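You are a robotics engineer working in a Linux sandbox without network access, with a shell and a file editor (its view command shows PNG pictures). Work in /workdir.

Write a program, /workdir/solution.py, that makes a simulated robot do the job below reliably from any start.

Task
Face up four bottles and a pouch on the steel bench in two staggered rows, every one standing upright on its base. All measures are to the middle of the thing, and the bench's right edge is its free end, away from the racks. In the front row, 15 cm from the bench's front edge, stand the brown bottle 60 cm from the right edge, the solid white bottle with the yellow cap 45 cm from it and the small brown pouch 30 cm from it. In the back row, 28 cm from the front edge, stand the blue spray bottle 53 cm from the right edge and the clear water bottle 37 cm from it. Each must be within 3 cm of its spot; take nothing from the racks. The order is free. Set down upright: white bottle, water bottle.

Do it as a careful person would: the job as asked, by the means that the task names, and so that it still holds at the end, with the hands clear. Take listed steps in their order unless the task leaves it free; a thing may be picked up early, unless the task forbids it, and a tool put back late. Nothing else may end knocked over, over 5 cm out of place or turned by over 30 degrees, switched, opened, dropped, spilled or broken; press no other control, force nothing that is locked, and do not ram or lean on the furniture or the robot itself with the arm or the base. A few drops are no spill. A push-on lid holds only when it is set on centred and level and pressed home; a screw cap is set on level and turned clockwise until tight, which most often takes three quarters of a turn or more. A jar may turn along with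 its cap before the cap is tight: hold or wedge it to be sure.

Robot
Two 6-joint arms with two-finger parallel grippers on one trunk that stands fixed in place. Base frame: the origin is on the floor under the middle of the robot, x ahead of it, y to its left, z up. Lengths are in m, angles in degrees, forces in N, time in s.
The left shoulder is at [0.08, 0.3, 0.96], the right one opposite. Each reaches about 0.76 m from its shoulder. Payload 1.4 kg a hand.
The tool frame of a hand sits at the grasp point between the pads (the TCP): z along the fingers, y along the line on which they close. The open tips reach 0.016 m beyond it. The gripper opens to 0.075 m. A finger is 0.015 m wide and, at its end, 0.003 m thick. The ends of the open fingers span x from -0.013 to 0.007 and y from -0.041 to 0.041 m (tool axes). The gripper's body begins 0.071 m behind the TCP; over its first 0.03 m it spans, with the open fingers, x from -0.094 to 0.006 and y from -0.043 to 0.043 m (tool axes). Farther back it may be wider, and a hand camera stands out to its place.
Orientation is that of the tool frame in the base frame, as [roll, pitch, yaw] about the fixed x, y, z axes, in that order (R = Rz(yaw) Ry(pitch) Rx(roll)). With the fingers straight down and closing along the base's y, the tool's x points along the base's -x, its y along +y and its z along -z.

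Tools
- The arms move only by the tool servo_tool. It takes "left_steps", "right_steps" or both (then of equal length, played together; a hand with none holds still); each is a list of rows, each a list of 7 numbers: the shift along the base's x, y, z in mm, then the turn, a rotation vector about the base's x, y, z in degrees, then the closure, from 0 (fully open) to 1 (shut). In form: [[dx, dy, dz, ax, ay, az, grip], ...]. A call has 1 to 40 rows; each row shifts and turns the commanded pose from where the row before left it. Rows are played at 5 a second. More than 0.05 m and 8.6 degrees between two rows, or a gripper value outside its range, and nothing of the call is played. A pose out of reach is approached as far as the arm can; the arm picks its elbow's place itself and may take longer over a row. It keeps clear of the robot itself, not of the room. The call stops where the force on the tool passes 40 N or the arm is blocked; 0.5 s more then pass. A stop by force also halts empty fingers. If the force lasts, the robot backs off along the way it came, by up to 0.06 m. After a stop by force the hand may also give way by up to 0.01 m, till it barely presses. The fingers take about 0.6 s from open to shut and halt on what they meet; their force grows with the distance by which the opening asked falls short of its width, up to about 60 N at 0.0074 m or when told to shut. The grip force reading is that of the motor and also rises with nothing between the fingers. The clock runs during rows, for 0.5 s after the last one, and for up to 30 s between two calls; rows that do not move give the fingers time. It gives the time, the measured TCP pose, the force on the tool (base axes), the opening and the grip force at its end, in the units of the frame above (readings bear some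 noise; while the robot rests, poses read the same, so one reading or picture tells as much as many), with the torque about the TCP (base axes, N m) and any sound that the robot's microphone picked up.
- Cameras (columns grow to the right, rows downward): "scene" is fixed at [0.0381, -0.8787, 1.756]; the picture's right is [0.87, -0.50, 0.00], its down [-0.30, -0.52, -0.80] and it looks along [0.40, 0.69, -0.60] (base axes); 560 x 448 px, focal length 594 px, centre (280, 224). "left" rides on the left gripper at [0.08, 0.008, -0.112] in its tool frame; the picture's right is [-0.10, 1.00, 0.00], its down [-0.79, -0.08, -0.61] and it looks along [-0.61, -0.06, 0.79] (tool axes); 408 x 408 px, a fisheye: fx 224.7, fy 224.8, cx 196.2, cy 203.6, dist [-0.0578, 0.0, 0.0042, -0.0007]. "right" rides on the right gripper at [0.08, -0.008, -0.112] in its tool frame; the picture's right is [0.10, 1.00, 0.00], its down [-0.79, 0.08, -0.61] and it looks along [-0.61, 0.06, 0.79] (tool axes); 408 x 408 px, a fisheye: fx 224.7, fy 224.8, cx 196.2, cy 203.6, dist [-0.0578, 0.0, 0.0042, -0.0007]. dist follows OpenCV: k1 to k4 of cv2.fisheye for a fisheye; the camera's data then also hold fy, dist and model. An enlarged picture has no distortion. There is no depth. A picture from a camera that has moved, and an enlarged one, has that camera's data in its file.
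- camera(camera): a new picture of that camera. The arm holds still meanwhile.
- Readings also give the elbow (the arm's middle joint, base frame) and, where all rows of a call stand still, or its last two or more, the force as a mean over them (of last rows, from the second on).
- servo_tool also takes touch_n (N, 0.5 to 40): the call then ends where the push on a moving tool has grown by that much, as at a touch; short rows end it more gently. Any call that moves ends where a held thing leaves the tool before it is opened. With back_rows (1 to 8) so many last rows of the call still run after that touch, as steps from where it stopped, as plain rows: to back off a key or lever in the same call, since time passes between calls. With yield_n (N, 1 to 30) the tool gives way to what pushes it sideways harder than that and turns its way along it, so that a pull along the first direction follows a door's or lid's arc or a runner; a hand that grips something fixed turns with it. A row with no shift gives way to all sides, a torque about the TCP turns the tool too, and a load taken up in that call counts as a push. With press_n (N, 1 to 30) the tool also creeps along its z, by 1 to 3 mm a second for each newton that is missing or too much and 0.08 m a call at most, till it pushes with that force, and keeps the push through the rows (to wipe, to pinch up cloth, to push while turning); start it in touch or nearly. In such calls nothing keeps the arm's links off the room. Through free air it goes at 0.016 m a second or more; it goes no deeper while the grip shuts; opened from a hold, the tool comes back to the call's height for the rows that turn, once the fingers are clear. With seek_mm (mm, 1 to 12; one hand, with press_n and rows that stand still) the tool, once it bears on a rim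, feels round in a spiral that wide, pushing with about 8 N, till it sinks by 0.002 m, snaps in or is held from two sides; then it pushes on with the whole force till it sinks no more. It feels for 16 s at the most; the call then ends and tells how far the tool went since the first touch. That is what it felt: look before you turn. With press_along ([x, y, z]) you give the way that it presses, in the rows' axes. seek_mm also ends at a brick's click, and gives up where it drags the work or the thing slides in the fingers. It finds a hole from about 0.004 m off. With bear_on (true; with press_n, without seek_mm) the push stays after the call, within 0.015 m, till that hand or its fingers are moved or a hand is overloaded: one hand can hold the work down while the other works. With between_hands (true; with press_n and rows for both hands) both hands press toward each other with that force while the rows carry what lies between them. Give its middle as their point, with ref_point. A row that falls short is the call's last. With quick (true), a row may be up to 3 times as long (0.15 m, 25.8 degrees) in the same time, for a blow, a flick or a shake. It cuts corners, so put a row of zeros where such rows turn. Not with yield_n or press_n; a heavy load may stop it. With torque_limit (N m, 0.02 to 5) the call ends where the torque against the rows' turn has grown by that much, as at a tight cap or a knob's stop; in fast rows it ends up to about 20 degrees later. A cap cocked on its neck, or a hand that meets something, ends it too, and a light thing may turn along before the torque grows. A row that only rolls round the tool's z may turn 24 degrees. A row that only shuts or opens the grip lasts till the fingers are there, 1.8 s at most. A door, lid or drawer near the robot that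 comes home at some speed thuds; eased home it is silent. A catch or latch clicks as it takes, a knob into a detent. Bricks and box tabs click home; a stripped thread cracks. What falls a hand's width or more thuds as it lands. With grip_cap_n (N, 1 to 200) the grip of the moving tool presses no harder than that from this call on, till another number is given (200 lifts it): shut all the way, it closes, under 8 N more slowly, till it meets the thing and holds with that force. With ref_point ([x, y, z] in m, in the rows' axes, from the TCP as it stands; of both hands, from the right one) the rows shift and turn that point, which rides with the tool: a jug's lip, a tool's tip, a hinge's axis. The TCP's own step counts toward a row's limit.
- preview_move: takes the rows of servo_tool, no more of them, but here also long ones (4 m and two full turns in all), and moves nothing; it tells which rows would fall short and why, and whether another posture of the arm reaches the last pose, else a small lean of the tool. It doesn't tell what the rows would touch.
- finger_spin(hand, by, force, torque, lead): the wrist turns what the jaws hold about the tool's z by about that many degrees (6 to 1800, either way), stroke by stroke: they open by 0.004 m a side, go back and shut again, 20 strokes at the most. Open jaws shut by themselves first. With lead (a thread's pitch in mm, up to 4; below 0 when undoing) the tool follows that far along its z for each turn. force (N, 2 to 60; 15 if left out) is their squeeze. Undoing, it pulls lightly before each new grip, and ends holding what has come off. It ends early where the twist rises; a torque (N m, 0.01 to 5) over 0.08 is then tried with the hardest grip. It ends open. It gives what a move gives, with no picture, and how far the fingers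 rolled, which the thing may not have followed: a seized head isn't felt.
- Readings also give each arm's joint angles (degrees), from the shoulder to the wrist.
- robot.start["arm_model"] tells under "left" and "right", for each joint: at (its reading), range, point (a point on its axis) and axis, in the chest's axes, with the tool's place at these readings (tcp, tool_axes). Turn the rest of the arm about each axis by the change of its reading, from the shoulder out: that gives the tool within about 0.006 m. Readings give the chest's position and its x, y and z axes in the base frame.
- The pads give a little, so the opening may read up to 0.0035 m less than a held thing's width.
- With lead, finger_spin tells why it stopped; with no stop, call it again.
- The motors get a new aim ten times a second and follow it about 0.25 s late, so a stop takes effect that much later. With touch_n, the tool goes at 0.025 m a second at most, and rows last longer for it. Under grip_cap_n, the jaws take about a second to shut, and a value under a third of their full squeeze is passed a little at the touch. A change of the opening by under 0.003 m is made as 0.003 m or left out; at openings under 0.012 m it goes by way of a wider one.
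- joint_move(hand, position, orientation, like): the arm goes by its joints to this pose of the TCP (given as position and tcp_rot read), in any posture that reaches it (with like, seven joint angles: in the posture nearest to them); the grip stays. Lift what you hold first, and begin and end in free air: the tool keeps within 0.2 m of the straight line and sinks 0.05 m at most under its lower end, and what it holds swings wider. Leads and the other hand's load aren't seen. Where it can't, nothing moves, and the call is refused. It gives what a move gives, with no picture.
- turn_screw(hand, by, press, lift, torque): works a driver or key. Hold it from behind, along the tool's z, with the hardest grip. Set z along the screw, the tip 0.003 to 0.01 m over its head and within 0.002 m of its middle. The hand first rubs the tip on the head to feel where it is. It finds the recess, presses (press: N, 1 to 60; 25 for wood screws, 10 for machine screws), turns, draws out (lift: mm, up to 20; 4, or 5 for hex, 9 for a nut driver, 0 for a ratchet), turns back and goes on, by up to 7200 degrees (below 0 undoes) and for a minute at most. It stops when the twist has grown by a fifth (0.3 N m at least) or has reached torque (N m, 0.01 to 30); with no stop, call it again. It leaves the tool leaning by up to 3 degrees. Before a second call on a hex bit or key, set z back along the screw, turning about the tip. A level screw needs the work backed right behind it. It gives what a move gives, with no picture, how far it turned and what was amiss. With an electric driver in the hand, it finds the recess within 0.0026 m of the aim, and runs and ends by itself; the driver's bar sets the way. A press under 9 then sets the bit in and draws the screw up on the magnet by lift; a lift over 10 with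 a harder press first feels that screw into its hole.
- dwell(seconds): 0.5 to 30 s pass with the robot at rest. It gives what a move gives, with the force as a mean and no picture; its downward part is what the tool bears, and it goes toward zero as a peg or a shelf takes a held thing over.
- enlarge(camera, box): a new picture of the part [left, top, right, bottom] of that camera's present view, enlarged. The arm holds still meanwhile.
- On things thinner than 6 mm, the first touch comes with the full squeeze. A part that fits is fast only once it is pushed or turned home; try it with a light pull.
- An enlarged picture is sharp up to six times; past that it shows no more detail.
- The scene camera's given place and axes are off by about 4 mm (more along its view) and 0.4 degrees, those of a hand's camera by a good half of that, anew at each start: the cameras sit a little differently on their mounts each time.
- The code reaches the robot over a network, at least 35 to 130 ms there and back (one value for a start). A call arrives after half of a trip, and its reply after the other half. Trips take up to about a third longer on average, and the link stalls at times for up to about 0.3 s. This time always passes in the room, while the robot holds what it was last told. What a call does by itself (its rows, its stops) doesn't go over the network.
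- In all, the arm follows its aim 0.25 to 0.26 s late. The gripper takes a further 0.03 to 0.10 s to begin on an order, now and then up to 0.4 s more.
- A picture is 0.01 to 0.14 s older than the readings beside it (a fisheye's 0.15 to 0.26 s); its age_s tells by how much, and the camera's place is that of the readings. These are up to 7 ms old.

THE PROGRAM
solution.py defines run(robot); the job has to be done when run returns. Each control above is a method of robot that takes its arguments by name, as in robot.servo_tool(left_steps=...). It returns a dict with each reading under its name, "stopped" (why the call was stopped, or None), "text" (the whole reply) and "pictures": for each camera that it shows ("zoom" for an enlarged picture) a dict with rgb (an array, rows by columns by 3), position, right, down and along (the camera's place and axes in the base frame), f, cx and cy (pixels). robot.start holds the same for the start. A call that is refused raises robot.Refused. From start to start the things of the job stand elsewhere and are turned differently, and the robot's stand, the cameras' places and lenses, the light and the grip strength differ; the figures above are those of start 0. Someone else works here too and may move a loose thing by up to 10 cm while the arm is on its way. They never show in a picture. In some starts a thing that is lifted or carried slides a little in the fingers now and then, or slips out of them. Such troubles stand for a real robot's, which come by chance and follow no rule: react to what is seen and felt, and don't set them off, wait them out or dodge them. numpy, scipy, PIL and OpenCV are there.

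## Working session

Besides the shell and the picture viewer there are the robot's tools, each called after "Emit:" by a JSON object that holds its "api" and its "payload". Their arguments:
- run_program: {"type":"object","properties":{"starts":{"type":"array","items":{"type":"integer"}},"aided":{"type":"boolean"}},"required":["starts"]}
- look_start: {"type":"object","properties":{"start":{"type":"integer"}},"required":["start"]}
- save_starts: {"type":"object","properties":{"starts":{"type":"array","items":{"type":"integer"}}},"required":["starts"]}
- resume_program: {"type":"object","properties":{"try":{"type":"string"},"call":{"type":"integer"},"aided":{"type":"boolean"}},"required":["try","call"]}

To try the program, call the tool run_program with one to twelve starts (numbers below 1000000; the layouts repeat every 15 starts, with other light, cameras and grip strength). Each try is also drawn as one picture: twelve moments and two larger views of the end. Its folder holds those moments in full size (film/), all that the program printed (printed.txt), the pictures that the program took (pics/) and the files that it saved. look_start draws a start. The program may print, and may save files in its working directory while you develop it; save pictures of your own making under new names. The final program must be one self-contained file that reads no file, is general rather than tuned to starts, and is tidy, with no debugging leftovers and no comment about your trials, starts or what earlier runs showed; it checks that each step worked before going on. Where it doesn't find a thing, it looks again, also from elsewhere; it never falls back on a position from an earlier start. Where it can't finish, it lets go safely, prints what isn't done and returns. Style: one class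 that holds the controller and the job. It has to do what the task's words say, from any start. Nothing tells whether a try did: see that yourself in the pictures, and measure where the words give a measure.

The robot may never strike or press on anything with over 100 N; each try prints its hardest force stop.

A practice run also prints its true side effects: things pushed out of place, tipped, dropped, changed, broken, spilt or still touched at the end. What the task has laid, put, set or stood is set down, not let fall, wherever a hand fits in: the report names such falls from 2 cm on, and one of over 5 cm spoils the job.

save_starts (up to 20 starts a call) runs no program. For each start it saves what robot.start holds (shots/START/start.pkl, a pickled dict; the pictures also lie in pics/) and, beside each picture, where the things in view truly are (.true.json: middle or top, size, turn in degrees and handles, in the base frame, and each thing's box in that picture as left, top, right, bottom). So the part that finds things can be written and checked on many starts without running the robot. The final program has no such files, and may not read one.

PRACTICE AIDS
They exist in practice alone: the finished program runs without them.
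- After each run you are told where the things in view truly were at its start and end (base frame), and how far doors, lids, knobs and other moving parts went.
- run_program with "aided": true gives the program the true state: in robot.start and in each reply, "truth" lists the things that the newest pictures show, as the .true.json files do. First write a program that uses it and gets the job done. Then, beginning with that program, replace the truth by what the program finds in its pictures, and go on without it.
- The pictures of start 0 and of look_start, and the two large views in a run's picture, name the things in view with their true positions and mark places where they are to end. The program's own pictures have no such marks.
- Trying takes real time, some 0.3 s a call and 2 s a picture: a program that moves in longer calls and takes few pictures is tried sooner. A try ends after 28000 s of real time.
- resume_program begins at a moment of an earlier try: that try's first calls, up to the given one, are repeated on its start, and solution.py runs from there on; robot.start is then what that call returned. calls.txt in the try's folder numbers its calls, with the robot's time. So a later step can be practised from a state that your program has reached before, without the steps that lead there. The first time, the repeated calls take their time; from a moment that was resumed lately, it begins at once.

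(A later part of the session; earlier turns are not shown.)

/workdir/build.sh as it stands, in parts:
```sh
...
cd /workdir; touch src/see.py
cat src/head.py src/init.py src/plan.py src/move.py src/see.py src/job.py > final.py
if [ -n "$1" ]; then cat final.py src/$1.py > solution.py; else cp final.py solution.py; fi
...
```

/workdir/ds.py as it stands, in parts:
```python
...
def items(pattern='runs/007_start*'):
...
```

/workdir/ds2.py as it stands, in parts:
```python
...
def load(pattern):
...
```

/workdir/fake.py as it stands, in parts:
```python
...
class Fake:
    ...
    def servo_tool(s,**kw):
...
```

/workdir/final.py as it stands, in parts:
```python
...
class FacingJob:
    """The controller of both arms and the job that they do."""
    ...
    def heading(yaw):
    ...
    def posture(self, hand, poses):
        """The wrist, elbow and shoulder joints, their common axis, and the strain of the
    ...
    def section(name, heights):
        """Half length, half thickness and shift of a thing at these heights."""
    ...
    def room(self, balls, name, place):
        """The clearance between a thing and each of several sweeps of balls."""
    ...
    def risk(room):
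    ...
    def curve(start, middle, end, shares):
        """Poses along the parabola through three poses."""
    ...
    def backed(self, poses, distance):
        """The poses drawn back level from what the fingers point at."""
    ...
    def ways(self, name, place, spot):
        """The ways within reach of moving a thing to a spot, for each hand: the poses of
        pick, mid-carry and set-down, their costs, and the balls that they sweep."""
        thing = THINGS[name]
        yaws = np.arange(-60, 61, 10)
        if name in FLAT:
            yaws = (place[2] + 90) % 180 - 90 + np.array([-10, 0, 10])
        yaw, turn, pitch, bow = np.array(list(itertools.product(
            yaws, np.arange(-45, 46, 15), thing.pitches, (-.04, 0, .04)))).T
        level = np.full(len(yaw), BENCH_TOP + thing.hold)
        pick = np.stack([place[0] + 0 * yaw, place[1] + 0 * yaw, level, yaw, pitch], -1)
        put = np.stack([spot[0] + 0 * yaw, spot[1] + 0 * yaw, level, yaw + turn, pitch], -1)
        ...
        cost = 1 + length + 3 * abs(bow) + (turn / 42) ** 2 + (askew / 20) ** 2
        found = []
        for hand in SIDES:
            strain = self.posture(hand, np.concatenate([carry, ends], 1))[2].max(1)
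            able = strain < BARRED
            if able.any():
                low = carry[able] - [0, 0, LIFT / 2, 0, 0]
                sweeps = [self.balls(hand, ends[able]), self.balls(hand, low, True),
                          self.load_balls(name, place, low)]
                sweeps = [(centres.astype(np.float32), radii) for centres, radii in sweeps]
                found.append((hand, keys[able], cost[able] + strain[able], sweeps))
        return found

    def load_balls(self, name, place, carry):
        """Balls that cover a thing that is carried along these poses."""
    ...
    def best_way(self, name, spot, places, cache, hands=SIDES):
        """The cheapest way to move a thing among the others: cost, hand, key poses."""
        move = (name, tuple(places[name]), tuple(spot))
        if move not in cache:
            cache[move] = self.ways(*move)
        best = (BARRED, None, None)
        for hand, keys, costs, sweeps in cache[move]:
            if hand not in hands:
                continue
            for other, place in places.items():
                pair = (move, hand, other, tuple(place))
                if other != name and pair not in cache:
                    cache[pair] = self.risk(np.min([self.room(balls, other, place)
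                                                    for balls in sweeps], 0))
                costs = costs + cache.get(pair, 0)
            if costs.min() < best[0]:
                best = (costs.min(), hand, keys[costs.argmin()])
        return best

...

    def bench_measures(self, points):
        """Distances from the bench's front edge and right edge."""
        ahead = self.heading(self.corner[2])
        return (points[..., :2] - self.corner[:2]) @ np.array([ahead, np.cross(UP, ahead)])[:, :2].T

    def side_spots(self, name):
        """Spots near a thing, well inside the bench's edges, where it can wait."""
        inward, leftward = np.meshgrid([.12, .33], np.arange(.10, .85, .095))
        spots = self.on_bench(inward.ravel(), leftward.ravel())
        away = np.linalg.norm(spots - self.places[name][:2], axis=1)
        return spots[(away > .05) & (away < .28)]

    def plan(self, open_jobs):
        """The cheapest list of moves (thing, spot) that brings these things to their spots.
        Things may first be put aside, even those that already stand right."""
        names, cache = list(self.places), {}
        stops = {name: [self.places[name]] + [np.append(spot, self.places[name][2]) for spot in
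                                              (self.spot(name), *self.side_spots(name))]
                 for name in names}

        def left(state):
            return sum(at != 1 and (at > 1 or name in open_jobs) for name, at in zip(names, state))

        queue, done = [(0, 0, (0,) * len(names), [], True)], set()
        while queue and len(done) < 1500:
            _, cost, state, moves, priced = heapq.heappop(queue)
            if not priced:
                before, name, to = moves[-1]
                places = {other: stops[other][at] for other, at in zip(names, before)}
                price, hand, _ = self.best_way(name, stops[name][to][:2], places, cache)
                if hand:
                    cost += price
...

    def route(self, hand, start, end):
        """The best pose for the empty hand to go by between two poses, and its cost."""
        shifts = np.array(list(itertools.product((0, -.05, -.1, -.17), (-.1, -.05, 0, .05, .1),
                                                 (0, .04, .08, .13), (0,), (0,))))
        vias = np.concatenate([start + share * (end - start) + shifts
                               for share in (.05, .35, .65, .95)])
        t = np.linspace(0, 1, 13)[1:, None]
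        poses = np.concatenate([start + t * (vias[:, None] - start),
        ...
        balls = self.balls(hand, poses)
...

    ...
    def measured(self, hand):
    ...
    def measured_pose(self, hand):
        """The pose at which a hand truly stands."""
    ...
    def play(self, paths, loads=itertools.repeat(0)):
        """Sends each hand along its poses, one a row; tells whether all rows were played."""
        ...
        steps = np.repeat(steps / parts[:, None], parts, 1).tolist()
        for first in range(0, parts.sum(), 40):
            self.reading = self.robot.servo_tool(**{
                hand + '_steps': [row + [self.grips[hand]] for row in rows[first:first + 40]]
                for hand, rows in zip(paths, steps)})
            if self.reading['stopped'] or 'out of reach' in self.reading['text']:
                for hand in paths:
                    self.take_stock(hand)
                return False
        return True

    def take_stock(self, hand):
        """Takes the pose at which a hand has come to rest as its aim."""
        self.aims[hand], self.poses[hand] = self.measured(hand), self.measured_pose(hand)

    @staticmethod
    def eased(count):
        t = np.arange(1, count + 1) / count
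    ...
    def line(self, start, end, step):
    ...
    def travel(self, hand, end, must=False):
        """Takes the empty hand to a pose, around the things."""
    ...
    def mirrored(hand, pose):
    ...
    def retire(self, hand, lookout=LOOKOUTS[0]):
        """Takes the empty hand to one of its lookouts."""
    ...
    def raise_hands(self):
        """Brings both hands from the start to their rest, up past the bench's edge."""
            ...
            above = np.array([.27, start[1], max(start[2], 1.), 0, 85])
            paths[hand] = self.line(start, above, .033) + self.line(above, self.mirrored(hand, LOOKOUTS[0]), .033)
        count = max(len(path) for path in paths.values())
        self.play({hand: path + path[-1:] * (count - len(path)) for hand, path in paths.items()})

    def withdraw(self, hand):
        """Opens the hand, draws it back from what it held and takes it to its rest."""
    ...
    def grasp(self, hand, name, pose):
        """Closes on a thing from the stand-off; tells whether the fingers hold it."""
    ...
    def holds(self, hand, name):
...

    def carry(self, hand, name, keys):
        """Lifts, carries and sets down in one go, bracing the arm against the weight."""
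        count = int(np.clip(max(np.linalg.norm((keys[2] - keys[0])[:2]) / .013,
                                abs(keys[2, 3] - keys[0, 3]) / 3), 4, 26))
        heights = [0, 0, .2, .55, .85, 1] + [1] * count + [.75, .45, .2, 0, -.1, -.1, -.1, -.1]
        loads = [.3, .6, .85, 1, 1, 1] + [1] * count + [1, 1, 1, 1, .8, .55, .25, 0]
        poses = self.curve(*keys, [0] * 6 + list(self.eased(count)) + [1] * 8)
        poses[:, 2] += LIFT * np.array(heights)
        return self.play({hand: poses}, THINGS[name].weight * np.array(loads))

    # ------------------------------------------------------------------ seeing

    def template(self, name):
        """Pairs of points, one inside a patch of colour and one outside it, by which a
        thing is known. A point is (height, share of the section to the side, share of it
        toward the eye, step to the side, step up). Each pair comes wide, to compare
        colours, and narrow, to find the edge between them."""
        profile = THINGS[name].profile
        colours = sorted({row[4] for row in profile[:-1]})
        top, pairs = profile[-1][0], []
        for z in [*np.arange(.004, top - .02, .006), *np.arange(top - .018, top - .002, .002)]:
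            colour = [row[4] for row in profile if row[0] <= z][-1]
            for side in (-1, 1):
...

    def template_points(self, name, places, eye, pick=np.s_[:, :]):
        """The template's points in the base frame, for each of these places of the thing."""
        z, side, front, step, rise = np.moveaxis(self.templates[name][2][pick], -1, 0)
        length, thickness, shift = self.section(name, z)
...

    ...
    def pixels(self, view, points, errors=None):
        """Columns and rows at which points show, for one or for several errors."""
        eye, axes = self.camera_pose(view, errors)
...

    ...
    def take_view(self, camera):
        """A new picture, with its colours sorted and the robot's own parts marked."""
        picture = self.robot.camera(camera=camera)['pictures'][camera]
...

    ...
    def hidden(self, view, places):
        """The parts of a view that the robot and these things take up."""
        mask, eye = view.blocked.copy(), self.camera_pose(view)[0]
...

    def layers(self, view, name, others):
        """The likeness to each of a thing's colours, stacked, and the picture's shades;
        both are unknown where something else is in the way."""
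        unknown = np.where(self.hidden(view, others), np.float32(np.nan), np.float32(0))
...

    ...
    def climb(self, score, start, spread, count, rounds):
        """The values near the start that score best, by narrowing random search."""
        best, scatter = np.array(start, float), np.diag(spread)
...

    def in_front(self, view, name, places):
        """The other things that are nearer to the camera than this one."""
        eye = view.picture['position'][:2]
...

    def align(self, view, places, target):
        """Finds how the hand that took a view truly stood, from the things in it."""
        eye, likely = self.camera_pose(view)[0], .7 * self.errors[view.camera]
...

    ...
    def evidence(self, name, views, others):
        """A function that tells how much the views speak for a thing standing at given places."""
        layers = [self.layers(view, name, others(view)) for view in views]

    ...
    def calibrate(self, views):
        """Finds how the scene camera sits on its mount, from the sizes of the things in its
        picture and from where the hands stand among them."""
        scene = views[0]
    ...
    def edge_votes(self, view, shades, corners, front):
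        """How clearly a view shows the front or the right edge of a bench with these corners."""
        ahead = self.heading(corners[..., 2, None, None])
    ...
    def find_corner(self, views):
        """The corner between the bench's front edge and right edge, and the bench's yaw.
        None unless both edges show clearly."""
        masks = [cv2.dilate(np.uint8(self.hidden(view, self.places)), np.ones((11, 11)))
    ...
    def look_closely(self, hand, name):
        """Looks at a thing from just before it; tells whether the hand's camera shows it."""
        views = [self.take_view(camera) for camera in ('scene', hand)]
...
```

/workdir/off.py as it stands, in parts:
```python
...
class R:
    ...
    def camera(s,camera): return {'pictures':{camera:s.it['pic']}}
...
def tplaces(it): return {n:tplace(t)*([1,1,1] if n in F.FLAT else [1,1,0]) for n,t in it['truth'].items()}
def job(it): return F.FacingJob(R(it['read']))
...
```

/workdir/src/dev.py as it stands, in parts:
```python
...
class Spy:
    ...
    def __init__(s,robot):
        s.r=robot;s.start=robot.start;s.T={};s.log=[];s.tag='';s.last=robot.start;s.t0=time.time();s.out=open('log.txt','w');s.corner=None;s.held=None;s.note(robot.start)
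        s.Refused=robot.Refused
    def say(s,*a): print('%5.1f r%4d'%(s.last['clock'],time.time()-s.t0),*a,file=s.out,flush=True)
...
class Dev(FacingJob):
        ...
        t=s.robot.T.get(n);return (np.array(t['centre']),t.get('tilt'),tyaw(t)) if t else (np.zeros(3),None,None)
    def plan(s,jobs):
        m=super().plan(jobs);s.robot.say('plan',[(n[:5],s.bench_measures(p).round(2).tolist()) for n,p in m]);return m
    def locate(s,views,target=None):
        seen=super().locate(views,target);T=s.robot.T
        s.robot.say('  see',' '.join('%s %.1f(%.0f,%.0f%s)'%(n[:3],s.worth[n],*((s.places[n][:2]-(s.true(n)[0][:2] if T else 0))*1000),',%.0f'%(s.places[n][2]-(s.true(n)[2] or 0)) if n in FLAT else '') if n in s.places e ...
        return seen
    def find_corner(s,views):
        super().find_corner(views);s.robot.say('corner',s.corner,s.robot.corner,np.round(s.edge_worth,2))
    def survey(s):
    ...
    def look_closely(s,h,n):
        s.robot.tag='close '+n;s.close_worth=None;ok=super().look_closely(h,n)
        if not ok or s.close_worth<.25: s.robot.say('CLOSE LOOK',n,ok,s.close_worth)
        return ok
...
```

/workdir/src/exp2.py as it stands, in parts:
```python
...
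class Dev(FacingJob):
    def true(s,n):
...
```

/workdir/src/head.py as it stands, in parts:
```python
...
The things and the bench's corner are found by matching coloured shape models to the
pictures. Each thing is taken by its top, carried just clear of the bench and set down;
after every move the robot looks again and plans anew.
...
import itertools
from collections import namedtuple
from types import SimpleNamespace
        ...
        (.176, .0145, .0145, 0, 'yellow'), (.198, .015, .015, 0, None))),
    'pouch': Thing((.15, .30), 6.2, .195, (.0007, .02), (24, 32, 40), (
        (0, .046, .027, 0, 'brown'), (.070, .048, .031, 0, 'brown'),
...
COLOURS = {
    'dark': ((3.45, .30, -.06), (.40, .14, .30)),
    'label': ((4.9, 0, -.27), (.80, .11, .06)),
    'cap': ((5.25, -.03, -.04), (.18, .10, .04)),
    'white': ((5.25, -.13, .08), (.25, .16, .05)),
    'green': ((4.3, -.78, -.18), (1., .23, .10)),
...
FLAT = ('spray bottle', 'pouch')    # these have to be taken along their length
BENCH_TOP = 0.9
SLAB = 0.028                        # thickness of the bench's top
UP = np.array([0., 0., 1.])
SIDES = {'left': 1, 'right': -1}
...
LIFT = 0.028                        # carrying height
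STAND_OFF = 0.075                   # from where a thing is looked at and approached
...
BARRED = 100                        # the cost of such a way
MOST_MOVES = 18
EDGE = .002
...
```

```bash
cd /workdir && cat tplan.py; ls shots | head -30; python3 - <<'E'
import sys;sys.path.insert(0,'/workdir')
from off import *
G=pickle.load(open('/workdir/first.pkl','rb'));J=job(G[1][0])
for l in [(.25,.3,1.08,0,38),(.25,.3,1.07,0,36),(.28,.44,1.13,0,33)]: print(l,J.posture('left',np.array(l,float))[2])
E
grep -h "MOVED" runs/*/log.txt | cut -c1-200 | head -20
```

```text
import sys,time,json,glob,numpy as np
src=open('src/head.py').read()+'\n\nclass J:\n'+open('src/plan.py').read()
exec(src)
from ds import items
NAME={'pine disinfectant bottle':'brown bottle','fabric whitener bottle':'white bottle','glass cleaner spray bottle':'spray bottle','water bottle':'water bottle','small wool wash pouch':'pouch'}
def layout(s):
    P={};c=None
    for f in glob.glob(f'shots/{s}/pics/*.true.json'):
        T=json.load(open(f));T=T['things'] if isinstance(T,dict) else T
        for t in T:
            if t['name'] in NAME: P[NAME[t['name']]]=np.array([*t['centre'][:2],t.get('yaw',0)])
            if t['name']=='bench front strip': c=np.array([t['top'][0]-.13,t['top'][1]-.69,0])
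    return P,c
if __name__=='__main__':
    j=J();j.fields={n:j.distance_field(n) for n in THINGS}
    for s in map(int,sys.argv[1:]):
        j.places,j.corner=layout(s)
        if j.corner is None or len(j.places)<5: print(s,'incomplete');continue
        t=time.time();pl=j.plan(set(THINGS));cost,cache,stops,names,moves=j.debug
        print('start',s,'cost %.1f time %.1f'%(cost,time.time()-t),len(cache))
        for before,name,to in moves:
            places={o:stops[o][a] for o,a in zip(names,before)}
            c,h,k=j.best_way(name,stops[name][to][:2],places,cache)
            w=[w for w in cache[(name,tuple(places[name]),tuple(stops[name][to][:2]))] if w[0]==h][0];i=int(np.argmin(abs(w[1]-k).sum((1,2))))
            rooms={o:min(j.room(b,o,p)[i] for b in w[3]) for o,p in places.items() if o!=name};o=min(rooms,key=rooms.get)
            print('   %-6s %-5s to %s cost %.1f yaw %d>%d pitch %d room %.0f (%s)'%(name[:5],h,'goal' if to==1 else np.round(j.bench_measures(stops[name][to]),2),c,k[0,3],k[2,3],k[0,4],rooms[o]*1000,o[:5]))
0
1
10
11
12
13
14
15
16
17
18
19
2
3
4
5
6
7
8
9
(0.25, 0.3, 1.08, 0, 38) 0.006263403646963213
(0.25, 0.3, 1.07, 0, 36) 0.030115958502324174
(0.28, 0.44, 1.13, 0, 33) 0.05776409738359471
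```

```bash
cd /workdir && python3 - <<'E'
import json,glob
for f in glob.glob('shots/0/pics/*scene*.true.json'):
    T=json.load(open(f));T=T['things'] if isinstance(T,dict) else T
    for t in T: print({k:v for k,v in t.items() if k not in('box',)})
E
cat start0/pics/000_scene.json | head -c 1500
```

```text
{'name': 'pine disinfectant bottle', 'centre': [0.705, 0.12, 0.992], 'size': [0.068, 0.068, 0.185], 'yaw': -90.0, 'tilt': 0, 'foot_top_z': [0.9, 1.085]}
{'name': 'bench front strip', 'top': [0.49, 0.315, 0.9], 'size': [1.36, 0.26], 'yaw': -90.0}
{'name': 'fabric whitener bottle', 'centre': [0.705, -0.02, 0.998], 'size': [0.068, 0.068, 0.197], 'yaw': -90.0, 'tilt': 0, 'foot_top_z': [0.9, 1.097]}
{'name': 'glass cleaner spray bottle', 'centre': [0.665, 0.28, 1.02], 'size': [0.095, 0.052, 0.241], 'yaw': 0.0, 'tilt': 0, 'foot_top_z': [0.9, 1.141]}
{'name': 'stock bench', 'top': [0.879, 0.315, 0.9], 'size': [1.36, 0.487], 'yaw': -90.0}
{'name': 'water bottle', 'centre': [0.699, -0.179, 1.006], 'size': [0.064, 0.064, 0.213], 'yaw': -86.0, 'tilt': 0, 'foot_top_z': [0.9, 1.113]}
{'name': 'small wool wash pouch', 'centre': [0.52, -0.191, 1.007], 'size': [0.113, 0.062, 0.215], 'yaw': 0.0, 'tilt': 0, 'foot_top_z': [0.9, 1.115]}
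{'name': 'spray trigger', 'centre': [0.632, 0.28, 1.1], 'handles': [[0.625, 0.28, 1.092]], 'moves': 'turns', 'axis': [0.0, -1.0, 0.0], 'pivot': [0.638, 0.28, 1.119], 'now': -0.0, 'shut_open': [0.0, 20.0]}
{'name': 'left cupboard door', 'centre': [0.397, 0.261, 0.499], 'handles': [[0.353, 0.105, 0.7]], 'moves': 'turns', 'axis': [0.0, 0.0, -1.0], 'pivot': [0.387, 0.455, 0.5], 'now': 0.0, 'shut_open': [0.0, 100.0]}
{'name': 'right cupboard door', 'centre': [0.397, -0.131, 0.499], 'handles': [[0.353, 0.025, 0.7]], 'moves': 'turns', 'axis': [0.0, 0.0, 1.0], 'pivot': [0.387, -0.324, 0.5], 'now': 0.0, 'shut_open': [0.0, 100.0]}
{"position": [0.0381, -0.8787, 1.756], "right": [0.8682, -0.4963, 0.0], "down": [-0.2984, -0.522, -0.7991], "along": [0.3965, 0.6937, -0.6012], "f": 594.5, "cx": 280.0, "cy": 224.0, "age_s": 0.03}
```

```bash
cd /workdir && python3 - <<'E'
def sub(f,a,b):
    s=open(f).read();assert s.count(a)==1,(f,a,s.count(a));open(f,'w').write(s.replace(a,b))
s=open('src/head.py').read()
a=s.index('MOST_MOVES = 18')
s=s[:a]+'''MOST_MOVES = 24
TOLERANCE = 0.03
AIM = 0.013                         # a thing that misses its spot by more is set again
LIP = (.006, .009)                  # by which the bench's top stands out in front and at the right
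# The usual errors of a hand's and of the scene camera's pose: a turn, then a shift.
HAND_ERROR = np.array([3, 3, 2.5, .007, .007, .006])
SCENE_ERROR = np.array([.35, .35, .35, .004, .004, .004])
# Scores of a match between a template and a picture.
CHANCE = 0.25                       # what any part of a picture scores
GLIMPSED, FOUND = 0.12, 0.25        # what a thing scores beyond that
PRIOR = 0.01                        # what a camera's usual error costs
# Poses of the left hand, mirrored for the right one, from which the bench is looked over.
# The first is the hand's rest; the next two show the bench's right edge and front edge.
LOOKOUTS = ((.25, .3, 1.1, 0, 33), (.28, .44, 1.13, 0, 33), (.25, .3, 1.08, 0, 38),
            (.27, .3, 1.2, 0, 35), (.26, .18, 1.15, -5, 33))
'''
s=s.replace("6.2, .195,","6.2, .2,").replace('from collections import namedtuple','from collections import Counter, namedtuple')
open('src/head.py','w').write(s)
E
cat > src/see.py <<'E'

    # ------------------------------------------------------------------ pictures

    @staticmethod
    def camera_pose(view, errors=None):
        """The camera's place and axes, for the view's own error or for several errors."""
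        errors = view.error if errors is None else errors
        turn = Rotation.from_rotvec(errors[..., :3], degrees=True).as_matrix()
        picture = view.picture
        return (view.pivot + errors[..., 3:] + turn @ (picture['position'] - view.pivot),
                turn @ np.array([picture['right'], picture['down'], picture['along']]).T)

    def pixels(self, view, points, errors=None):
        """Columns and rows at which points show, for one or for several errors."""
        eye, axes = self.camera_pose(view, errors)
        local = (np.float32(points.reshape(-1, 3)) @ np.float32(axes)
                 - np.float32(eye[..., None, :] @ axes))
        x, y, z = np.moveaxis(local, -1, 0).reshape((3, *eye.shape[:-1], *points.shape[:-1]))
        picture = view.picture
        if picture.get('model') == 'fisheye':
            off = np.sqrt(x * x + y * y) + 1e-9
            angle = np.minimum(np.arctan2(off, z), 1.5)
            scale = angle * np.polyval(np.float32([*picture['dist'][::-1], 1]), angle ** 2) / off
        else:
            scale = 1 / np.maximum(z, .01)
        return picture['cx'] + picture['f'] * scale * x, picture['cy'] + picture['f'] * scale * y

    @staticmethod
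    def sample(image, columns, rows):
        flat = [np.float32(part).reshape(-1, part.shape[-1]) for part in (columns, rows)]
        values = cv2.remap(image, *flat, cv2.INTER_LINEAR, borderValue=(np.nan,) * 3)
        return values.reshape(columns.shape + image.shape[2:])

    def take_view(self, camera):
        """A new picture, with its colours sorted and the robot's own parts marked."""
        picture = self.robot.camera(camera=camera)['pictures'][camera]
        pivot = self.measured(camera)[0] if camera in SIDES else np.array(picture['position'])
        rgb = cv2.GaussianBlur(np.float32(picture['rgb']), (0, 0), .8) + 10
        tones = np.log(np.dstack([rgb.mean(2), rgb[..., ::2] / rgb[..., 1:2]]))
        view = SimpleNamespace(camera=camera, picture=picture, error=self.errors[camera],
                               pivot=pivot, shades=np.sqrt(rgb), likeness={},
                               blocked=np.ones(rgb.shape[:2], np.uint8))
        for colour, (mean, spread) in COLOURS.items():
            distance = np.square((tones - np.float32(mean)) / np.float32(spread)).sum(2)
            view.likeness[colour] = 1 / (1 + (distance / 5) ** 2)
        view.blocked[1:-1, 1:-1] = 0
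        if camera in SIDES:
            rows, columns = np.indices(view.blocked.shape)
            view.blocked[np.hypot(columns - picture['cx'], rows - picture['cy']) > picture['f']] = 1
        sphere = Rotation.random(60, 0).apply(UP)
        for hand in SIDES:
            for centre, radius in zip(*self.balls(hand, self.measured_pose(hand))):
                if (centre - picture['position']) @ picture['along'] > 1.2 * radius:
                    self.cover(view.blocked, view, centre + radius * sphere)
        return view

    def cover(self, mask, view, points):
        corners = np.stack(self.pixels(view, points), -1).reshape(-1, 2)
        cv2.fillConvexPoly(mask, cv2.convexHull(np.int32(corners.round())), 1)

    def hidden(self, view, places):
        """The parts of a view that the robot and these things take up."""
        mask, eye = view.blocked.copy(), self.camera_pose(view)[0]
        for name, place in places.items():
            self.cover(mask, view, self.template_points(name, place, eye, np.s_[3:]))
        return mask

    @staticmethod
    def in_front(view, name, places):
        """The other things that are nearer to the camera than this one."""
        eye = view.picture['position'][:2]
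        away = {other: np.linalg.norm(place[:2] - eye) for other, place in places.items()}
        return {other: place for other, place in places.items() if away[other] < away[name]}

    # ------------------------------------------------------------------ matching

    @staticmethod
    def template(name):
        """Pairs of points, one inside a patch of colour and one outside it, by which a
        thing is known. A point is (height, share of the section to the side, share of it
        toward the eye, step to the side, step up). Each pair comes wide, to compare
        colours, and narrow, to find the edge between them."""
        profile = THINGS[name].profile
        colours = sorted({row[4] for row in profile[:-1]})
        top, narrow, pairs = profile[-1][0], .002, []
        for z in [*np.arange(.004, top - .02, .006), *np.arange(top - .018, top - .002, .002)]:
            colour = [row[4] for row in profile if row[0] <= z][-1]
            share = .45 + z * 77 % .45
            for side in (-1, 1):
                pairs.append((colour, (z, side * share, np.sqrt(1 - share ** 2), 0, 0),
                              (z, side, 0, side * (.95 - share) * .025, 0),
                              (z, side, 0, -side * narrow, 0), (z, side, 0, side * narrow, 0)))
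        for below, above in zip((None, *profile), profile):
            z = above[0]
            for colour, way in ((above[4], 1), (below and below[4], -1)):
                if colour and not (below and below[4] == above[4]):
                    for k, share in enumerate(np.linspace(-.7, .7, 12 if z == top else 6)):
                        rim, wide = (z, share, np.sqrt(1 - share ** 2), 0), .003 * (1 + k % 3)
                        pairs.append((colour, (*rim, way * wide), (*rim, -way * wide),
                                      (*rim, way * narrow), (*rim, -way * narrow)))
        return SimpleNamespace(colours=colours,
                               layer=np.array([colours.index(pair[0]) for pair in pairs]),
                               points=np.array([pair[1:] for pair in pairs]).swapaxes(0, 1))

    def template_points(self, name, places, eye, pick=np.s_[:, :]):
        """The template's points in the base frame, for each of these places of the thing.
        Level positions are worked out as complex numbers."""
        z, side, front, step, rise = np.moveaxis(self.templates[name].points[pick], -1, 0)
        length, thickness, shift = self.section(name, z)
        places = np.asarray(places)[..., None, None, :]
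        x, y, yaw = places[..., 0], places[..., 1], np.radians(places[..., 2])
        bearing = np.arctan2(eye[1] - y, eye[0] - x) - yaw
        if eye[2] > BENCH_TOP + z.max():
            front = np.where(z == z.max(), -front, front)
        toward = np.cos(bearing) / length + 1j * np.sin(bearing) / thickness
        unit = toward / abs(toward) * (front + 1j * side)
        across = thickness * unit.imag + step * np.exp(1j * bearing)
        level = x + 1j * y + (shift + length * unit.real + 1j * across) * np.exp(1j * yaw)
        return np.stack(np.broadcast_arrays(level.real, level.imag, BENCH_TOP + z + rise), -1)

    def layers(self, view, name, others):
        """The likeness to each of a thing's colours, stacked, and the picture's shades;
        both are unknown where something else is in the way."""
        unknown = np.where(self.hidden(view, others), np.float32(np.nan), np.float32(0))
        likeness = [view.likeness[colour] + unknown for colour in self.templates[name].colours]
        return np.concatenate(likeness), view.shades + unknown[..., None]

    def agreement(self, name, layers, columns, rows, pick=np.s_[:], chance=CHANCE):
        """How much better than by chance these pixels agree with a thing's template."""
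        likeness, shades = layers
        offsets = len(shades) * self.templates[name].layer[pick]
        sides = self.sample(likeness, columns[..., :2, :],
                            rows[..., :2, :].clip(0, len(shades) - 1) + offsets)
        votes = sides[..., 0, :] - sides[..., 1, :] - chance
        if rows.shape[-2] > 2:
            sides = self.sample(shades, columns[..., 2:, :], rows[..., 2:, :])
            step = np.square(sides[..., 0, :, :] - sides[..., 1, :, :])
            step = np.sqrt(step @ np.ones(3, np.float32))
            votes += step / (step + 3)
        return np.nansum(votes, -1) / votes.shape[-1]

    def climb(self, score, start, spread, count, rounds):
        """The values near the start that score best, by narrowing random search."""
        best, scatter = np.array(start, float), np.diag(spread)
        for _ in range(rounds):
            steps = self.random.standard_normal((count, len(scatter))) @ scatter
            elite = steps[np.argsort(score(best + steps))[-count // 8:]]
            best += elite.mean(0)
            scatter = (elite - .5 * elite.mean(0)) / np.sqrt(len(elite))
        return best

    def landmarks(self, view, places):
        """The name, template points and layers of each thing, to find a camera's pose by."""
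        eye = self.camera_pose(view)[0]
        return [(name, self.template_points(name, place, eye),
                 self.layers(view, name, self.in_front(view, name, places)))
                for name, place in places.items()]

    def align(self, view, places, target=None):
        """Finds how the hand that took a view truly stood, from the things in it."""
        marks, likely = self.landmarks(view, places), .7 * self.errors[view.camera]

        def score(errors, pick=np.s_[:]):
            total = -PRIOR * np.square((errors - likely) / HAND_ERROR).sum(-1)
            for name, points, layers in marks:
                pixels = self.pixels(view, points[:, pick], errors)
                total += self.agreement(name, layers, *pixels, pick) * (3 if name == target else 1)
            return total

        rough = self.climb(lambda errors: score(errors, np.s_[::5]), view.error, HAND_ERROR, 400, 4)
        view.error = self.climb(score, rough, HAND_ERROR * [.25, .25, .25, .7, .7, .7], 120, 9)

    def calibrate(self, scene):
        """Finds how the scene camera sits on its mount, from the sizes of the things in its
        view and from where the hands stand among them."""
        marks, (eye, axes) = self.landmarks(scene, self.places), self.camera_pose(scene)
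        middles = np.array([[*place[:2], BENCH_TOP + .1] for place in self.places.values()])

        def shifts(errors):
            eyes, turns = self.camera_pose(scene, errors)
            rays = (middles - eye) @ axes @ turns.swapaxes(-1, -2)
            sights = middles - eyes[..., None, :]
            return rays * (sights / rays)[..., 2:] - sights

        def score(errors):
            moved = shifts(errors)
            hands = [(self.errors[hand][3:] + moved.mean(1)) / HAND_ERROR[3:] for hand in SIDES]
            total = -PRIOR * np.square(np.hstack([errors / SCENE_ERROR, *hands])).sum(1)
            for (name, points, layers), shift in zip(marks, moved.swapaxes(0, 1)):
                pixels = self.pixels(scene, points, errors - np.pad(shift, ((0, 0), (3, 0))))
                total += self.agreement(name, layers, *pixels)
            return total

        self.errors['scene'] = self.climb(score, scene.error, SCENE_ERROR, 200, 8)
        moved = shifts(self.errors['scene'])
        for name, shift in zip(self.places, moved):
            self.places[name] = self.places[name] + shift
        for hand in SIDES:
            self.errors[hand] = self.errors[hand] + np.pad(moved.mean(0), (3, 0))

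    # ------------------------------------------------------------------ finding

    def evidence(self, name, views, hiding):
        """A function that tells how much the views speak for a thing standing at given
        places. hiding holds, for each view, the things that may stand in the way."""
        layers = [self.layers(view, name, others) for view, others in zip(views, hiding)]

        def score(places, rough=False):
            pick, chance = (np.s_[:2, ::3], .3 * CHANCE) if rough else (np.s_[:, :], CHANCE)
            total = 0
            for view, layer in zip(views, layers):
                points = self.template_points(name, places, self.camera_pose(view)[0], pick)
                total += self.agreement(name, layer, *self.pixels(view, points), pick[1], chance)
            return total
        return score

    def refine(self, name, score, place, spread):
        return self.climb(score, place, [spread, spread, 1500 * spread * (name in FLAT)], 48, 5)

    def search(self, name, views, places):
        """The likeliest place of a thing on the whole bench, and its score."""
        others = {other: place for other, place in places.items() if other != name}
        score = self.evidence(name, views, [others] * len(views))
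        grid = np.array(list(itertools.product(np.arange(.3, .85, .012), np.arange(-.6, .6, .012),
                                               (-60, 0, 60) if name in FLAT else (0,))))
        rough, tries = score(grid, True), []
        for _ in range(3):
            peak = grid[rough.argmax()]
            rough[np.linalg.norm((grid - peak)[:, :2], axis=1) < .04] = -np.inf
            tries.append(self.refine(name, score, peak, .012))
        if name in places:
            tries.append(self.refine(name, score, places[name], .006))
        worth = score(tries)
        worth[3:] += GLIMPSED
        return tries[worth.argmax()], worth.max()

    def locate(self, views, target=None):
        """Updates the places and the hands' errors from these views, of which the first is
        the scene camera's. Gives the score of each thing that they show."""
        places, seen = dict(self.places), {}
        for name in THINGS:
            place, worth = self.search(name, views[:1], places)
            if worth > GLIMPSED:
                places[name] = place
        for view in views[1:]:
            self.align(view, places)
        for name in THINGS:
            places[name] = self.search(name, views, places)[0]
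        for name in THINGS:
            hiding = [self.in_front(view, name, places) for view in views]
            score = self.evidence(name, views, hiding)
            places[name] = self.refine(name, score, places[name], .004)
            if score(places[name]) > FOUND:
                self.places[name], seen[name] = places[name], score(places[name])
        for view in views[1:]:
            self.align(view, self.places, target)
            self.errors[view.camera] = view.error
        return seen

    def edge_votes(self, view, shades, corners, front):
        """How clearly a view shows the front or the right edge of a bench with these corners."""
        ahead = self.heading(corners[..., 2, None, None])
        along, out = (np.cross(UP, ahead), -ahead) if front else (ahead, np.cross(ahead, UP))
        start = (corners * [1, 1, 0])[..., None, None, :]
        points = (start + np.linspace(.01, .9 if front else .5, 48)[:, None] * along
                  + np.array([-.003, .003, -.007, .007])[:, None, None] * out)
        facing = np.sum((view.picture['position'] - start) * out, -1)[..., 0, 0] > .05
        total = 0
        for level, shown in ((BENCH_TOP, True), (BENCH_TOP - SLAB, facing)):
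            sides = self.sample(shades, *self.pixels(view, points + level * UP))
            steps = np.nan_to_num(sides[..., ::2, :, :] - sides[..., 1::2, :, :])
            steps /= np.linalg.norm(steps, axis=-1, keepdims=True) + 1.5
            stretches = steps.reshape(*steps.shape[:-2], 4, 12, 3).mean(-2)
            clearness = (np.linalg.norm(stretches, axis=-1) - .15).clip(0)
            total += shown * clearness.mean((-1, -2))
        return total

    def find_corner(self, views):
        """The corner between the bench's front edge and right edge, and the bench's yaw.
        None unless both edges show clearly."""
        masks = [cv2.dilate(self.hidden(view, self.places), np.ones((11, 11))) for view in views]
        clear = [np.where(mask[..., None], np.float32(np.nan), view.shades)
                 for view, mask in zip(views, masks)]

        def edge(corners, front):
            return sum(self.edge_votes(*pair, corners, front) for pair in zip(views, clear))

        def first_edge(starts, outward, front):
            grid = starts + np.arange(0, .45, .004)[:, None, None] * outward
            votes = np.array([edge(corners, front) for corners in grid])
            votes[10:] -= .7 * np.maximum.accumulate(votes)[:-10]
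            return grid.reshape(-1, 3)[votes.argmax()]

        nearest = np.min(list(self.places.values()), 0)[:2] - .02
        corner = first_edge(np.array([[*nearest, yaw] for yaw in range(-10, 11)]), [-1, 0, 0], True)
        corner = first_edge(corner[None], np.cross(self.heading(corner[2]), UP), False)
        corner = self.climb(lambda corners: edge(corners, True) + edge(corners, False),
                            corner, [.003, .003, .4], 48, 5)
        return corner + [*LIP, 0] if min(edge(corner, True), edge(corner, False)) > .2 else None

    def look(self, lookout):
        """Takes both hands to a lookout and finds the things from there; gives the views."""
        for hand in SIDES:
            self.retire(hand, lookout)
        views = [self.take_view(camera) for camera in ('scene', *SIDES)]
        self.seen = set(self.locate(views))
        return views

    def find_bench(self):
        """Looks from one lookout after another until the bench's corner shows clearly."""
        views = []
        for count, lookout in enumerate(LOOKOUTS, 1):
            fresh = self.look(lookout)
            if len(self.seen) >= 3 and not views:
                self.calibrate(fresh[0])
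                views = self.look(lookout)
            elif len(self.seen) >= 3:
                views += fresh[1:]
            if views and count >= 3:
                self.corner = self.find_corner(views)
                if self.corner is not None:
                    return True
        return False

    def survey(self):
        """Looks over the bench, and again from elsewhere while a thing isn't found."""
        seen = set()
        for lookout in LOOKOUTS:
            self.look(lookout)
            seen |= self.seen
            if seen == set(THINGS):
                break
        self.seen = seen
        for hand in SIDES:
            self.retire(hand)

    def look_closely(self, hand, name):
        """Looks at a thing from just before it; tells whether the hand's camera shows it."""
        scene, view = self.take_view('scene'), self.take_view(hand)
        if name not in self.locate([scene, view], name):
            return False
        score = self.evidence(name, [view], [self.in_front(view, name, self.places)])
        return score(self.places[name]) > GLIMPSED
E
cat > src/job.py <<'E'

    # ------------------------------------------------------------------ the job

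    def changed(self, before, limit):
        """Whether any thing is gone from where it was, or was not there before."""
        return set(before) != set(self.places) or any(
            np.linalg.norm(self.places[name][:2] - place[:2]) > limit
            for name, place in before.items())

    def approach(self, name, spot):
        """Brings a hand before a thing and looks at it from there, following it if it has
        been moved. Gives the hand and the key poses of the move, or None for the poses."""
        hand = None
        for _ in range(4):
            _, able, keys = self.best_way(name, spot, self.places, {}, [hand] if hand else SIDES)
            hand = able or hand
            if not able or not self.travel(hand, self.backed(keys[0], STAND_OFF)):
                break
            before = dict(self.places)
            if not self.look_closely(hand, name):
                break
            if not self.changed(before, .02):
                keys[:2, :2] += np.outer([1, .5], self.places[name][:2] - keys[0, :2])
                return hand, keys
        return hand, None

    def move_thing(self, name, spot):
        """Moves a thing to a spot; tells whether the hand felt that it went as planned."""
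        hand, keys = self.approach(name, spot)
        done = keys is not None and self.grasp(hand, name, keys[0]) and self.carry(hand, name, keys)
        if done:
            self.places[name] = np.append(spot, self.places[name][2] + keys[2, 3] - keys[0, 3])
        if hand:
            self.withdraw(hand)
        return done

    def misses(self):
        """How far each thing that was seen last is from its spot."""
        return {name: np.linalg.norm(self.places[name][:2] - self.spot(name))
                for name in THINGS if name in self.seen}

    def arrange(self):
        """Moves things until all are seen on their spots. A thing that has been set
        several times is allowed a little more each time."""
        moves, settings = [], Counter()
        self.survey()
        for _ in range(MOST_MOVES):
            moves = moves or self.plan({name for name, miss in self.misses().items()
                                        if miss > AIM + .003 * np.clip(settings[name] - 1, 0, 3)})
            if not moves:
                break
            name, spot = moves.pop(0)
            done = self.move_thing(name, spot)
            settings[name] += done and np.allclose(spot, self.spot(name))
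            expected = dict(self.places)
            self.survey()
            if not done or self.changed(expected, .015) or self.seen != set(THINGS):
                moves = []

    def report(self):
        if self.corner is None:
            print('Not done: the things or the edges of the bench were not found.')
            return
        misses = self.misses()
        for name in THINGS:
            if name not in misses:
                print(f'Not done: the {name} is not seen standing on the bench.')
            else:
                verdict = 'Done' if misses[name] <= TOLERANCE else 'Not done'
                print(f'{verdict}: the {name} stands {100 * misses[name]:.1f} cm from its spot.')

    def run(self):
        try:
            self.raise_hands()
            if self.find_bench():
                self.arrange()
        except self.robot.Refused as refusal:
            print(f'Stopped early, as a call was refused: {refusal}')
        for hand in SIDES:
            self.withdraw(hand)
        self.report()


def run(robot):
    FacingJob(robot).run()
E
python3 - <<'E'
def sub(f,a,b):
    s=open(f).read();assert s.count(a)==1,(f,a,s.count(a));open(f,'w').write(s.replace(a,b))
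import os;os.chdir('/workdir')
sub('src/move.py','''        for first in range(0, parts.sum(), 40):
            self.reading = self.robot.servo_tool(**{
                hand + '_steps': [row + [self.grips[hand]] for row in rows[first:first + 40]]
                for hand, rows in zip(paths, steps)})
            if self.reading['stopped'] or 'out of reach' in self.reading['text']:
                for hand in paths:
                    self.take_stock(hand)
                return False
        return True
''','''        for first in range(0, parts.sum(), 40):
            if not self.send({hand: rows[first:first + 40] for hand, rows in zip(paths, steps)}):
                for hand in paths:
                    self.take_stock(hand)
                return False
        return True

    def send(self, steps):
        try:
            self.reading = self.robot.servo_tool(**{
                hand + '_steps': [row + [self.grips[hand]] for row in rows]
                for hand, rows in steps.items()})
        except self.robot.Refused:
            return False
        return not self.reading['stopped'] and 'out of reach' not in self.reading['text']
''')
sub('src/move.py','''            paths[hand] = self.line(start, above, .033) + self.line(above, self.mirrored(hand, LOOKOUTS[0]), .033)
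''','''            paths[hand] = (self.line(start, above, .033)
                           + self.line(above, self.mirrored(hand, LOOKOUTS[0]), .033))
''')
s=open('src/move.py').read();a=s.index('    def carry(')
s=s[:a]+'''    def carry(self, hand, name, keys):
        """Lifts, carries and sets down in one go; tells whether the thing got there.
        If the arm is stopped on the way, it sets the thing down where it is."""
        count = int(np.clip(max(np.linalg.norm((keys[2] - keys[0])[:2]) / .013,
                                abs(keys[2, 3] - keys[0, 3]) / 3), 4, 26))
        poses = self.curve(*keys, [0] * 6 + list(self.eased(count)))
        poses[:, 2] += LIFT * np.array([0, 0, .2, .55, .85] + [1] * (count + 1))
        if self.set_down(hand, name, keys[2], poses, [.3, .6, .85] + [1] * (count + 3)):
            return self.holds(hand, name)
        for _ in range(3):
            below = np.where([0, 0, 1, 0, 1], keys[2], self.poses[hand])
            if not self.holds(hand, name) or self.set_down(hand, name, below):
                break
        return False

    def set_down(self, hand, name, end, way=(), loads=()):
        """Goes along a way and lowers a thing onto the bench. The arm is braced against
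        the given shares of the weight, then against less and less as the bench takes it."""
        heights = LIFT * np.array([.75, .45, .2, 0, -.1, -.1, -.1, -.1])
        loads = THINGS[name].weight * np.array([*loads, 1, 1, 1, 1, .8, .55, .25, 0])
        return self.play({hand: [*way, *end + np.outer(heights, [0, 0, 1, 0, 0])]}, loads)
'''
open('src/move.py','w').write(s)
sub('src/plan.py','''                if other != name and pair not in cache:
                    cache[pair] = self.risk(np.min([self.room(balls, other, place)
                                                    for balls in sweeps], 0))
''','''                if other != name and pair not in cache:
                    rooms = [self.room(balls, other, place) for balls in sweeps]
                    rooms[-2] += (.02 - rooms[-1]).clip(0)
                    cache[pair] = self.risk(np.min(rooms[:-1], 0))
''')
sub('src/plan.py','''        """The cheapest way to move a thing among the others: cost, hand, key poses."""
''','''        """The cheapest way to move a thing among the others: cost, hand, key poses.
        A thing may pass another as closely as it already stands to it."""
''')
sub('src/plan.py','''                          self.load_balls(name, place, low)]
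''','''                          self.load_balls(name, place, low),
                          self.load_balls(name, place, low[:1, :1])]
''')
sub('src/plan.py','''        pick, mid-carry and set-down, their costs, and the balls that they sweep."""
''','''        pick, mid-carry and set-down, their costs, and the balls of the open hand, of the
        shut hand, of the carried thing and of the thing as it stands."""
''')
sub('src/plan.py','''        return (points[..., :2] - self.corner[:2]) @ np.array([ahead, np.cross(UP, ahead)])[:, :2].T
''','''        return (points[..., :2] - self.corner[:2]) @ np.array([ahead, np.cross(UP, ahead)])[:, :2].T
''')
s=open('src/plan.py').read()
a=s.index('    def bench_measures(');b=s.index('    def side_spots(')
s=s[:a]+s[b:]
s=s.replace('''        """The cheapest list of moves (thing, spot) that brings these things to their spots.
        Things may first be put aside, even those that already stand right."""''','''        """The cheapest list of moves (thing, spot) that brings these things, or as many of
        them as can be, to their spots. Things may first be put aside, even those that
        already stand right. A state tells at which of its stops each thing is."""''')
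a=s.index('        queue, done = [(0, 0, (0,)');b=s.index('    def route(')
s=s[:a]+'''        start = (0,) * len(names)
        queue, done, best = [(0, 0, start, [], True)], set(), (left(start), [])
        while queue and best[0] and len(done) < 1500:
            _, cost, state, moves, priced = heapq.heappop(queue)
            if not priced:
                before, name, to = moves[-1]
                places = {other: stops[other][at] for other, at in zip(names, before)}
                price, hand, _ = self.best_way(name, stops[name][to][:2], places, cache)
                if hand:
                    cost += price
                    heapq.heappush(queue, (cost + 1.5 * left(state), cost, state, moves, True))
            elif state not in done:
                done.add(state)
                if left(state) < best[0]:
                    best = (left(state), moves)
                for k, name in enumerate(names):
                    targets = [1] if state[k] > 1 or (state[k] == 0 and name in open_jobs) else []
                    if state[k] == 0 and name in self.seen:
                        targets += range(2, len(stops[name]))
                    for to in targets:
                        after = state[:k] + (to,) + state[k + 1:]
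                        heapq.heappush(queue, (cost + 1.5 + 1.5 * left(after), cost, after,
                                               moves + [(state, name, to)], False))
        return [(name, stops[name][to][:2]) for _, name, to in best[1]]

'''+s[b:]
open('src/plan.py','w').write(s)
# dev hooks
s=open('src/dev.py').read()
s=s.replace("""    def plan(s,jobs):""","""    def bench_measures(s,p):
        a=s.heading(s.corner[2]);return (p[..., :2]-s.corner[:2])@np.array([a,np.cross(UP,a)])[:,:2].T
    def plan(s,jobs):""")
s=s.replace("s.worth[n]","seen.get(n,0)").replace("set(THINGS)-seen","set(THINGS)-set(seen)")
s=s.replace("""super().find_corner(views);s.robot.say('corner',s.corner,s.robot.corner,np.round(s.edge_worth,2))""","""c=super().find_corner(views);s.robot.say('corner',c,s.robot.corner,'scene',(s.errors['scene']*[1,1,1,1e3,1e3,1e3]).round(1));return c""")
s=s.replace("""s.close_worth=None;ok=super().look_closely(h,n)
        if not ok or s.close_worth<.25: s.robot.say('CLOSE LOOK',n,ok,s.close_worth)""","""ok=super().look_closely(h,n)
        if not ok: s.robot.say('CLOSE LOOK FAILED',n)""")
s=s.replace("s.log=[];s.tag=''","s.log=[];s.tag='first'")
open('src/dev.py','w').write(s)
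E
./build.sh dev && awk 'length>100{print FILENAME": "FNR}' final.py; cat > tplan.py <<'E'
from off import *
import sys
from multiprocessing import Pool
G=pickle.load(open('first.pkl','rb'))
def one(a):
    s,seed=a;g=G[s];J=job(g[0]);J.places=tplaces(g[2]);J.seen=set(J.places);J.corner=np.array([*g[2]['edge']-.003,0])
    r=np.random.default_rng(seed+s)
    for h in F.SIDES: J.errors[h]=r.standard_normal(6)*F.HAND_ERROR*(seed>0)
    t=time.time();pl=J.plan(set(F.THINGS));t=time.time()-t;out=[];tot=0
    for n,p in pl:
        c,h,k=J.best_way(n,p,J.places,{});tot+=c
        goal=np.allclose(p,J.spot(n))
        out.append('%s%s %s %.0f %d>%d'%(n[:3],'' if goal else '(%.2f,%.2f)'%tuple(p-J.corner[:2]),h[0],c,k[0,3],k[2,3]));J.places[n]=np.append(p,J.places[n][2]+k[2,3]-k[0,3])
    print(s,seed,'%.0fs'%t,'cost %.0f'%tot,'LEFT' if max(J.misses().values())>.001 else '',' | '.join(out),flush=True)
if __name__=='__main__':
    with Pool(2) as p: p.map(one,eval(sys.argv[1]),1)
E
export OMP_NUM_THREADS=1 OPENBLAS_NUM_THREADS=1; time python3 tplan.py '[(s,100) for s in [0,1,2,3,4,20,6,7,8,9,10,11,12,13]]'
```

```text
final.py: 165
0 100 12s cost 9  spr(0.12,0.48) l 1 0>0 | bro l 1 -30>-30 | spr l 1 0>0 | whi l 1 -20>-20 | pou(0.12,0.10) r 1 0>0 | wat r 1 0>15 | pou r 1 0>0
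1 100 22s cost 8  bro(0.12,0.39) r 1 10>10 | spr l 1 0>0 | pou(0.12,0.10) r 1 0>0 | bro l 1 -50>-50 | whi r 1 20>20 | wat r 1 0>15 | pou r 1 0>0
2 100 12s cost 9  spr(0.12,0.48) l 1 0>0 | bro l 1 -20>-20 | spr l 1 0>0 | whi l 1 -10>-10 | pou(0.12,0.10) r 1 0>0 | wat r 1 0>15 | pou r 1 0>0
3 100 8s cost 9  spr(0.12,0.48) l 1 0>-15 | bro l 1 -40>-40 | spr l 2 -5>10 | whi r 1 10>10 | pou(0.12,0.10) r 1 0>0 | wat r 1 0>15 | pou r 1 0>0
4 100 11s cost 9  bro(0.12,0.39) l 1 -30>-30 | spr l 1 0>0 | pou(0.12,0.10) r 1 0>0 | bro l 1 -40>-40 | whi r 1 10>10 | wat r 1 0>15 | pou r 1 0>0
20 100 8s cost 9  whi r 1 20>20 | bro l 1 -10>-10 | pou(0.12,0.10) r 1 0>0 | wat r 1 0>15 | pou r 1 0>0 | spr l 3 -10>-55
6 100 7s cost 10  whi r 1 10>25 | bro l 1 -20>-20 | pou(0.12,0.10) r 1 0>0 | wat r 1 0>15 | pou r 1 0>0 | spr l 3 -10>-55
7 100 12s cost 9  whi r 1 20>20 | pou(0.12,0.10) r 1 0>0 | wat r 1 0>15 | pou r 1 0>0 | bro(0.12,0.57) l 1 -30>-30 | spr l 2 -10>-40 | bro l 1 -30>-30
8 100 7s cost 9  whi r 1 20>20 | bro l 1 -10>-10 | pou(0.12,0.10) r 1 0>0 | wat r 1 10>10 | pou r 1 0>0 | spr l 3 -10>-55
9 100 7s cost 9  bro(0.12,0.39) r 1 20>20 | spr l 1 0>0 | bro l 1 -50>-50 | whi r 1 10>10 | pou(0.12,0.10) r 1 0>0 | wat r 2 -10>5 | pou r 1 0>0
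10 100 11s cost 9  bro(0.12,0.39) l 1 0>-15 | spr l 1 0>0 | pou(0.12,0.10) r 1 0>0 | bro l 1 -40>-40 | whi r 1 20>20 | wat r 1 0>15 | pou r 1 0>0
11 100 10s cost 9  spr(0.12,0.48) l 1 0>-15 | bro l 1 -40>-40 | spr l 2 -5>10 | whi r 1 10>10 | pou(0.12,0.10) r 1 0>0 | wat r 1 0>15 | pou r 1 0>0
12 100 10s cost 10  spr(0.12,0.48) l 1 0>-15 | bro l 1 -40>-40 | spr r 2 -5>10 | whi r 1 10>10 | pou(0.12,0.10) r 1 0>0 | wat r 1 0>15 | pou r 1 0>0
13 100 8s cost 9  spr(0.12,0.48) l 1 0>0 | bro l 1 -30>-30 | spr l 1 0>15 | whi r 1 20>20 | pou(0.12,0.10) r 1 0>0 | wat r 2 -10>20 | pou r 1 0>0
real	1m21.667s
user	1m57.291s
sys	0m1.475s
```

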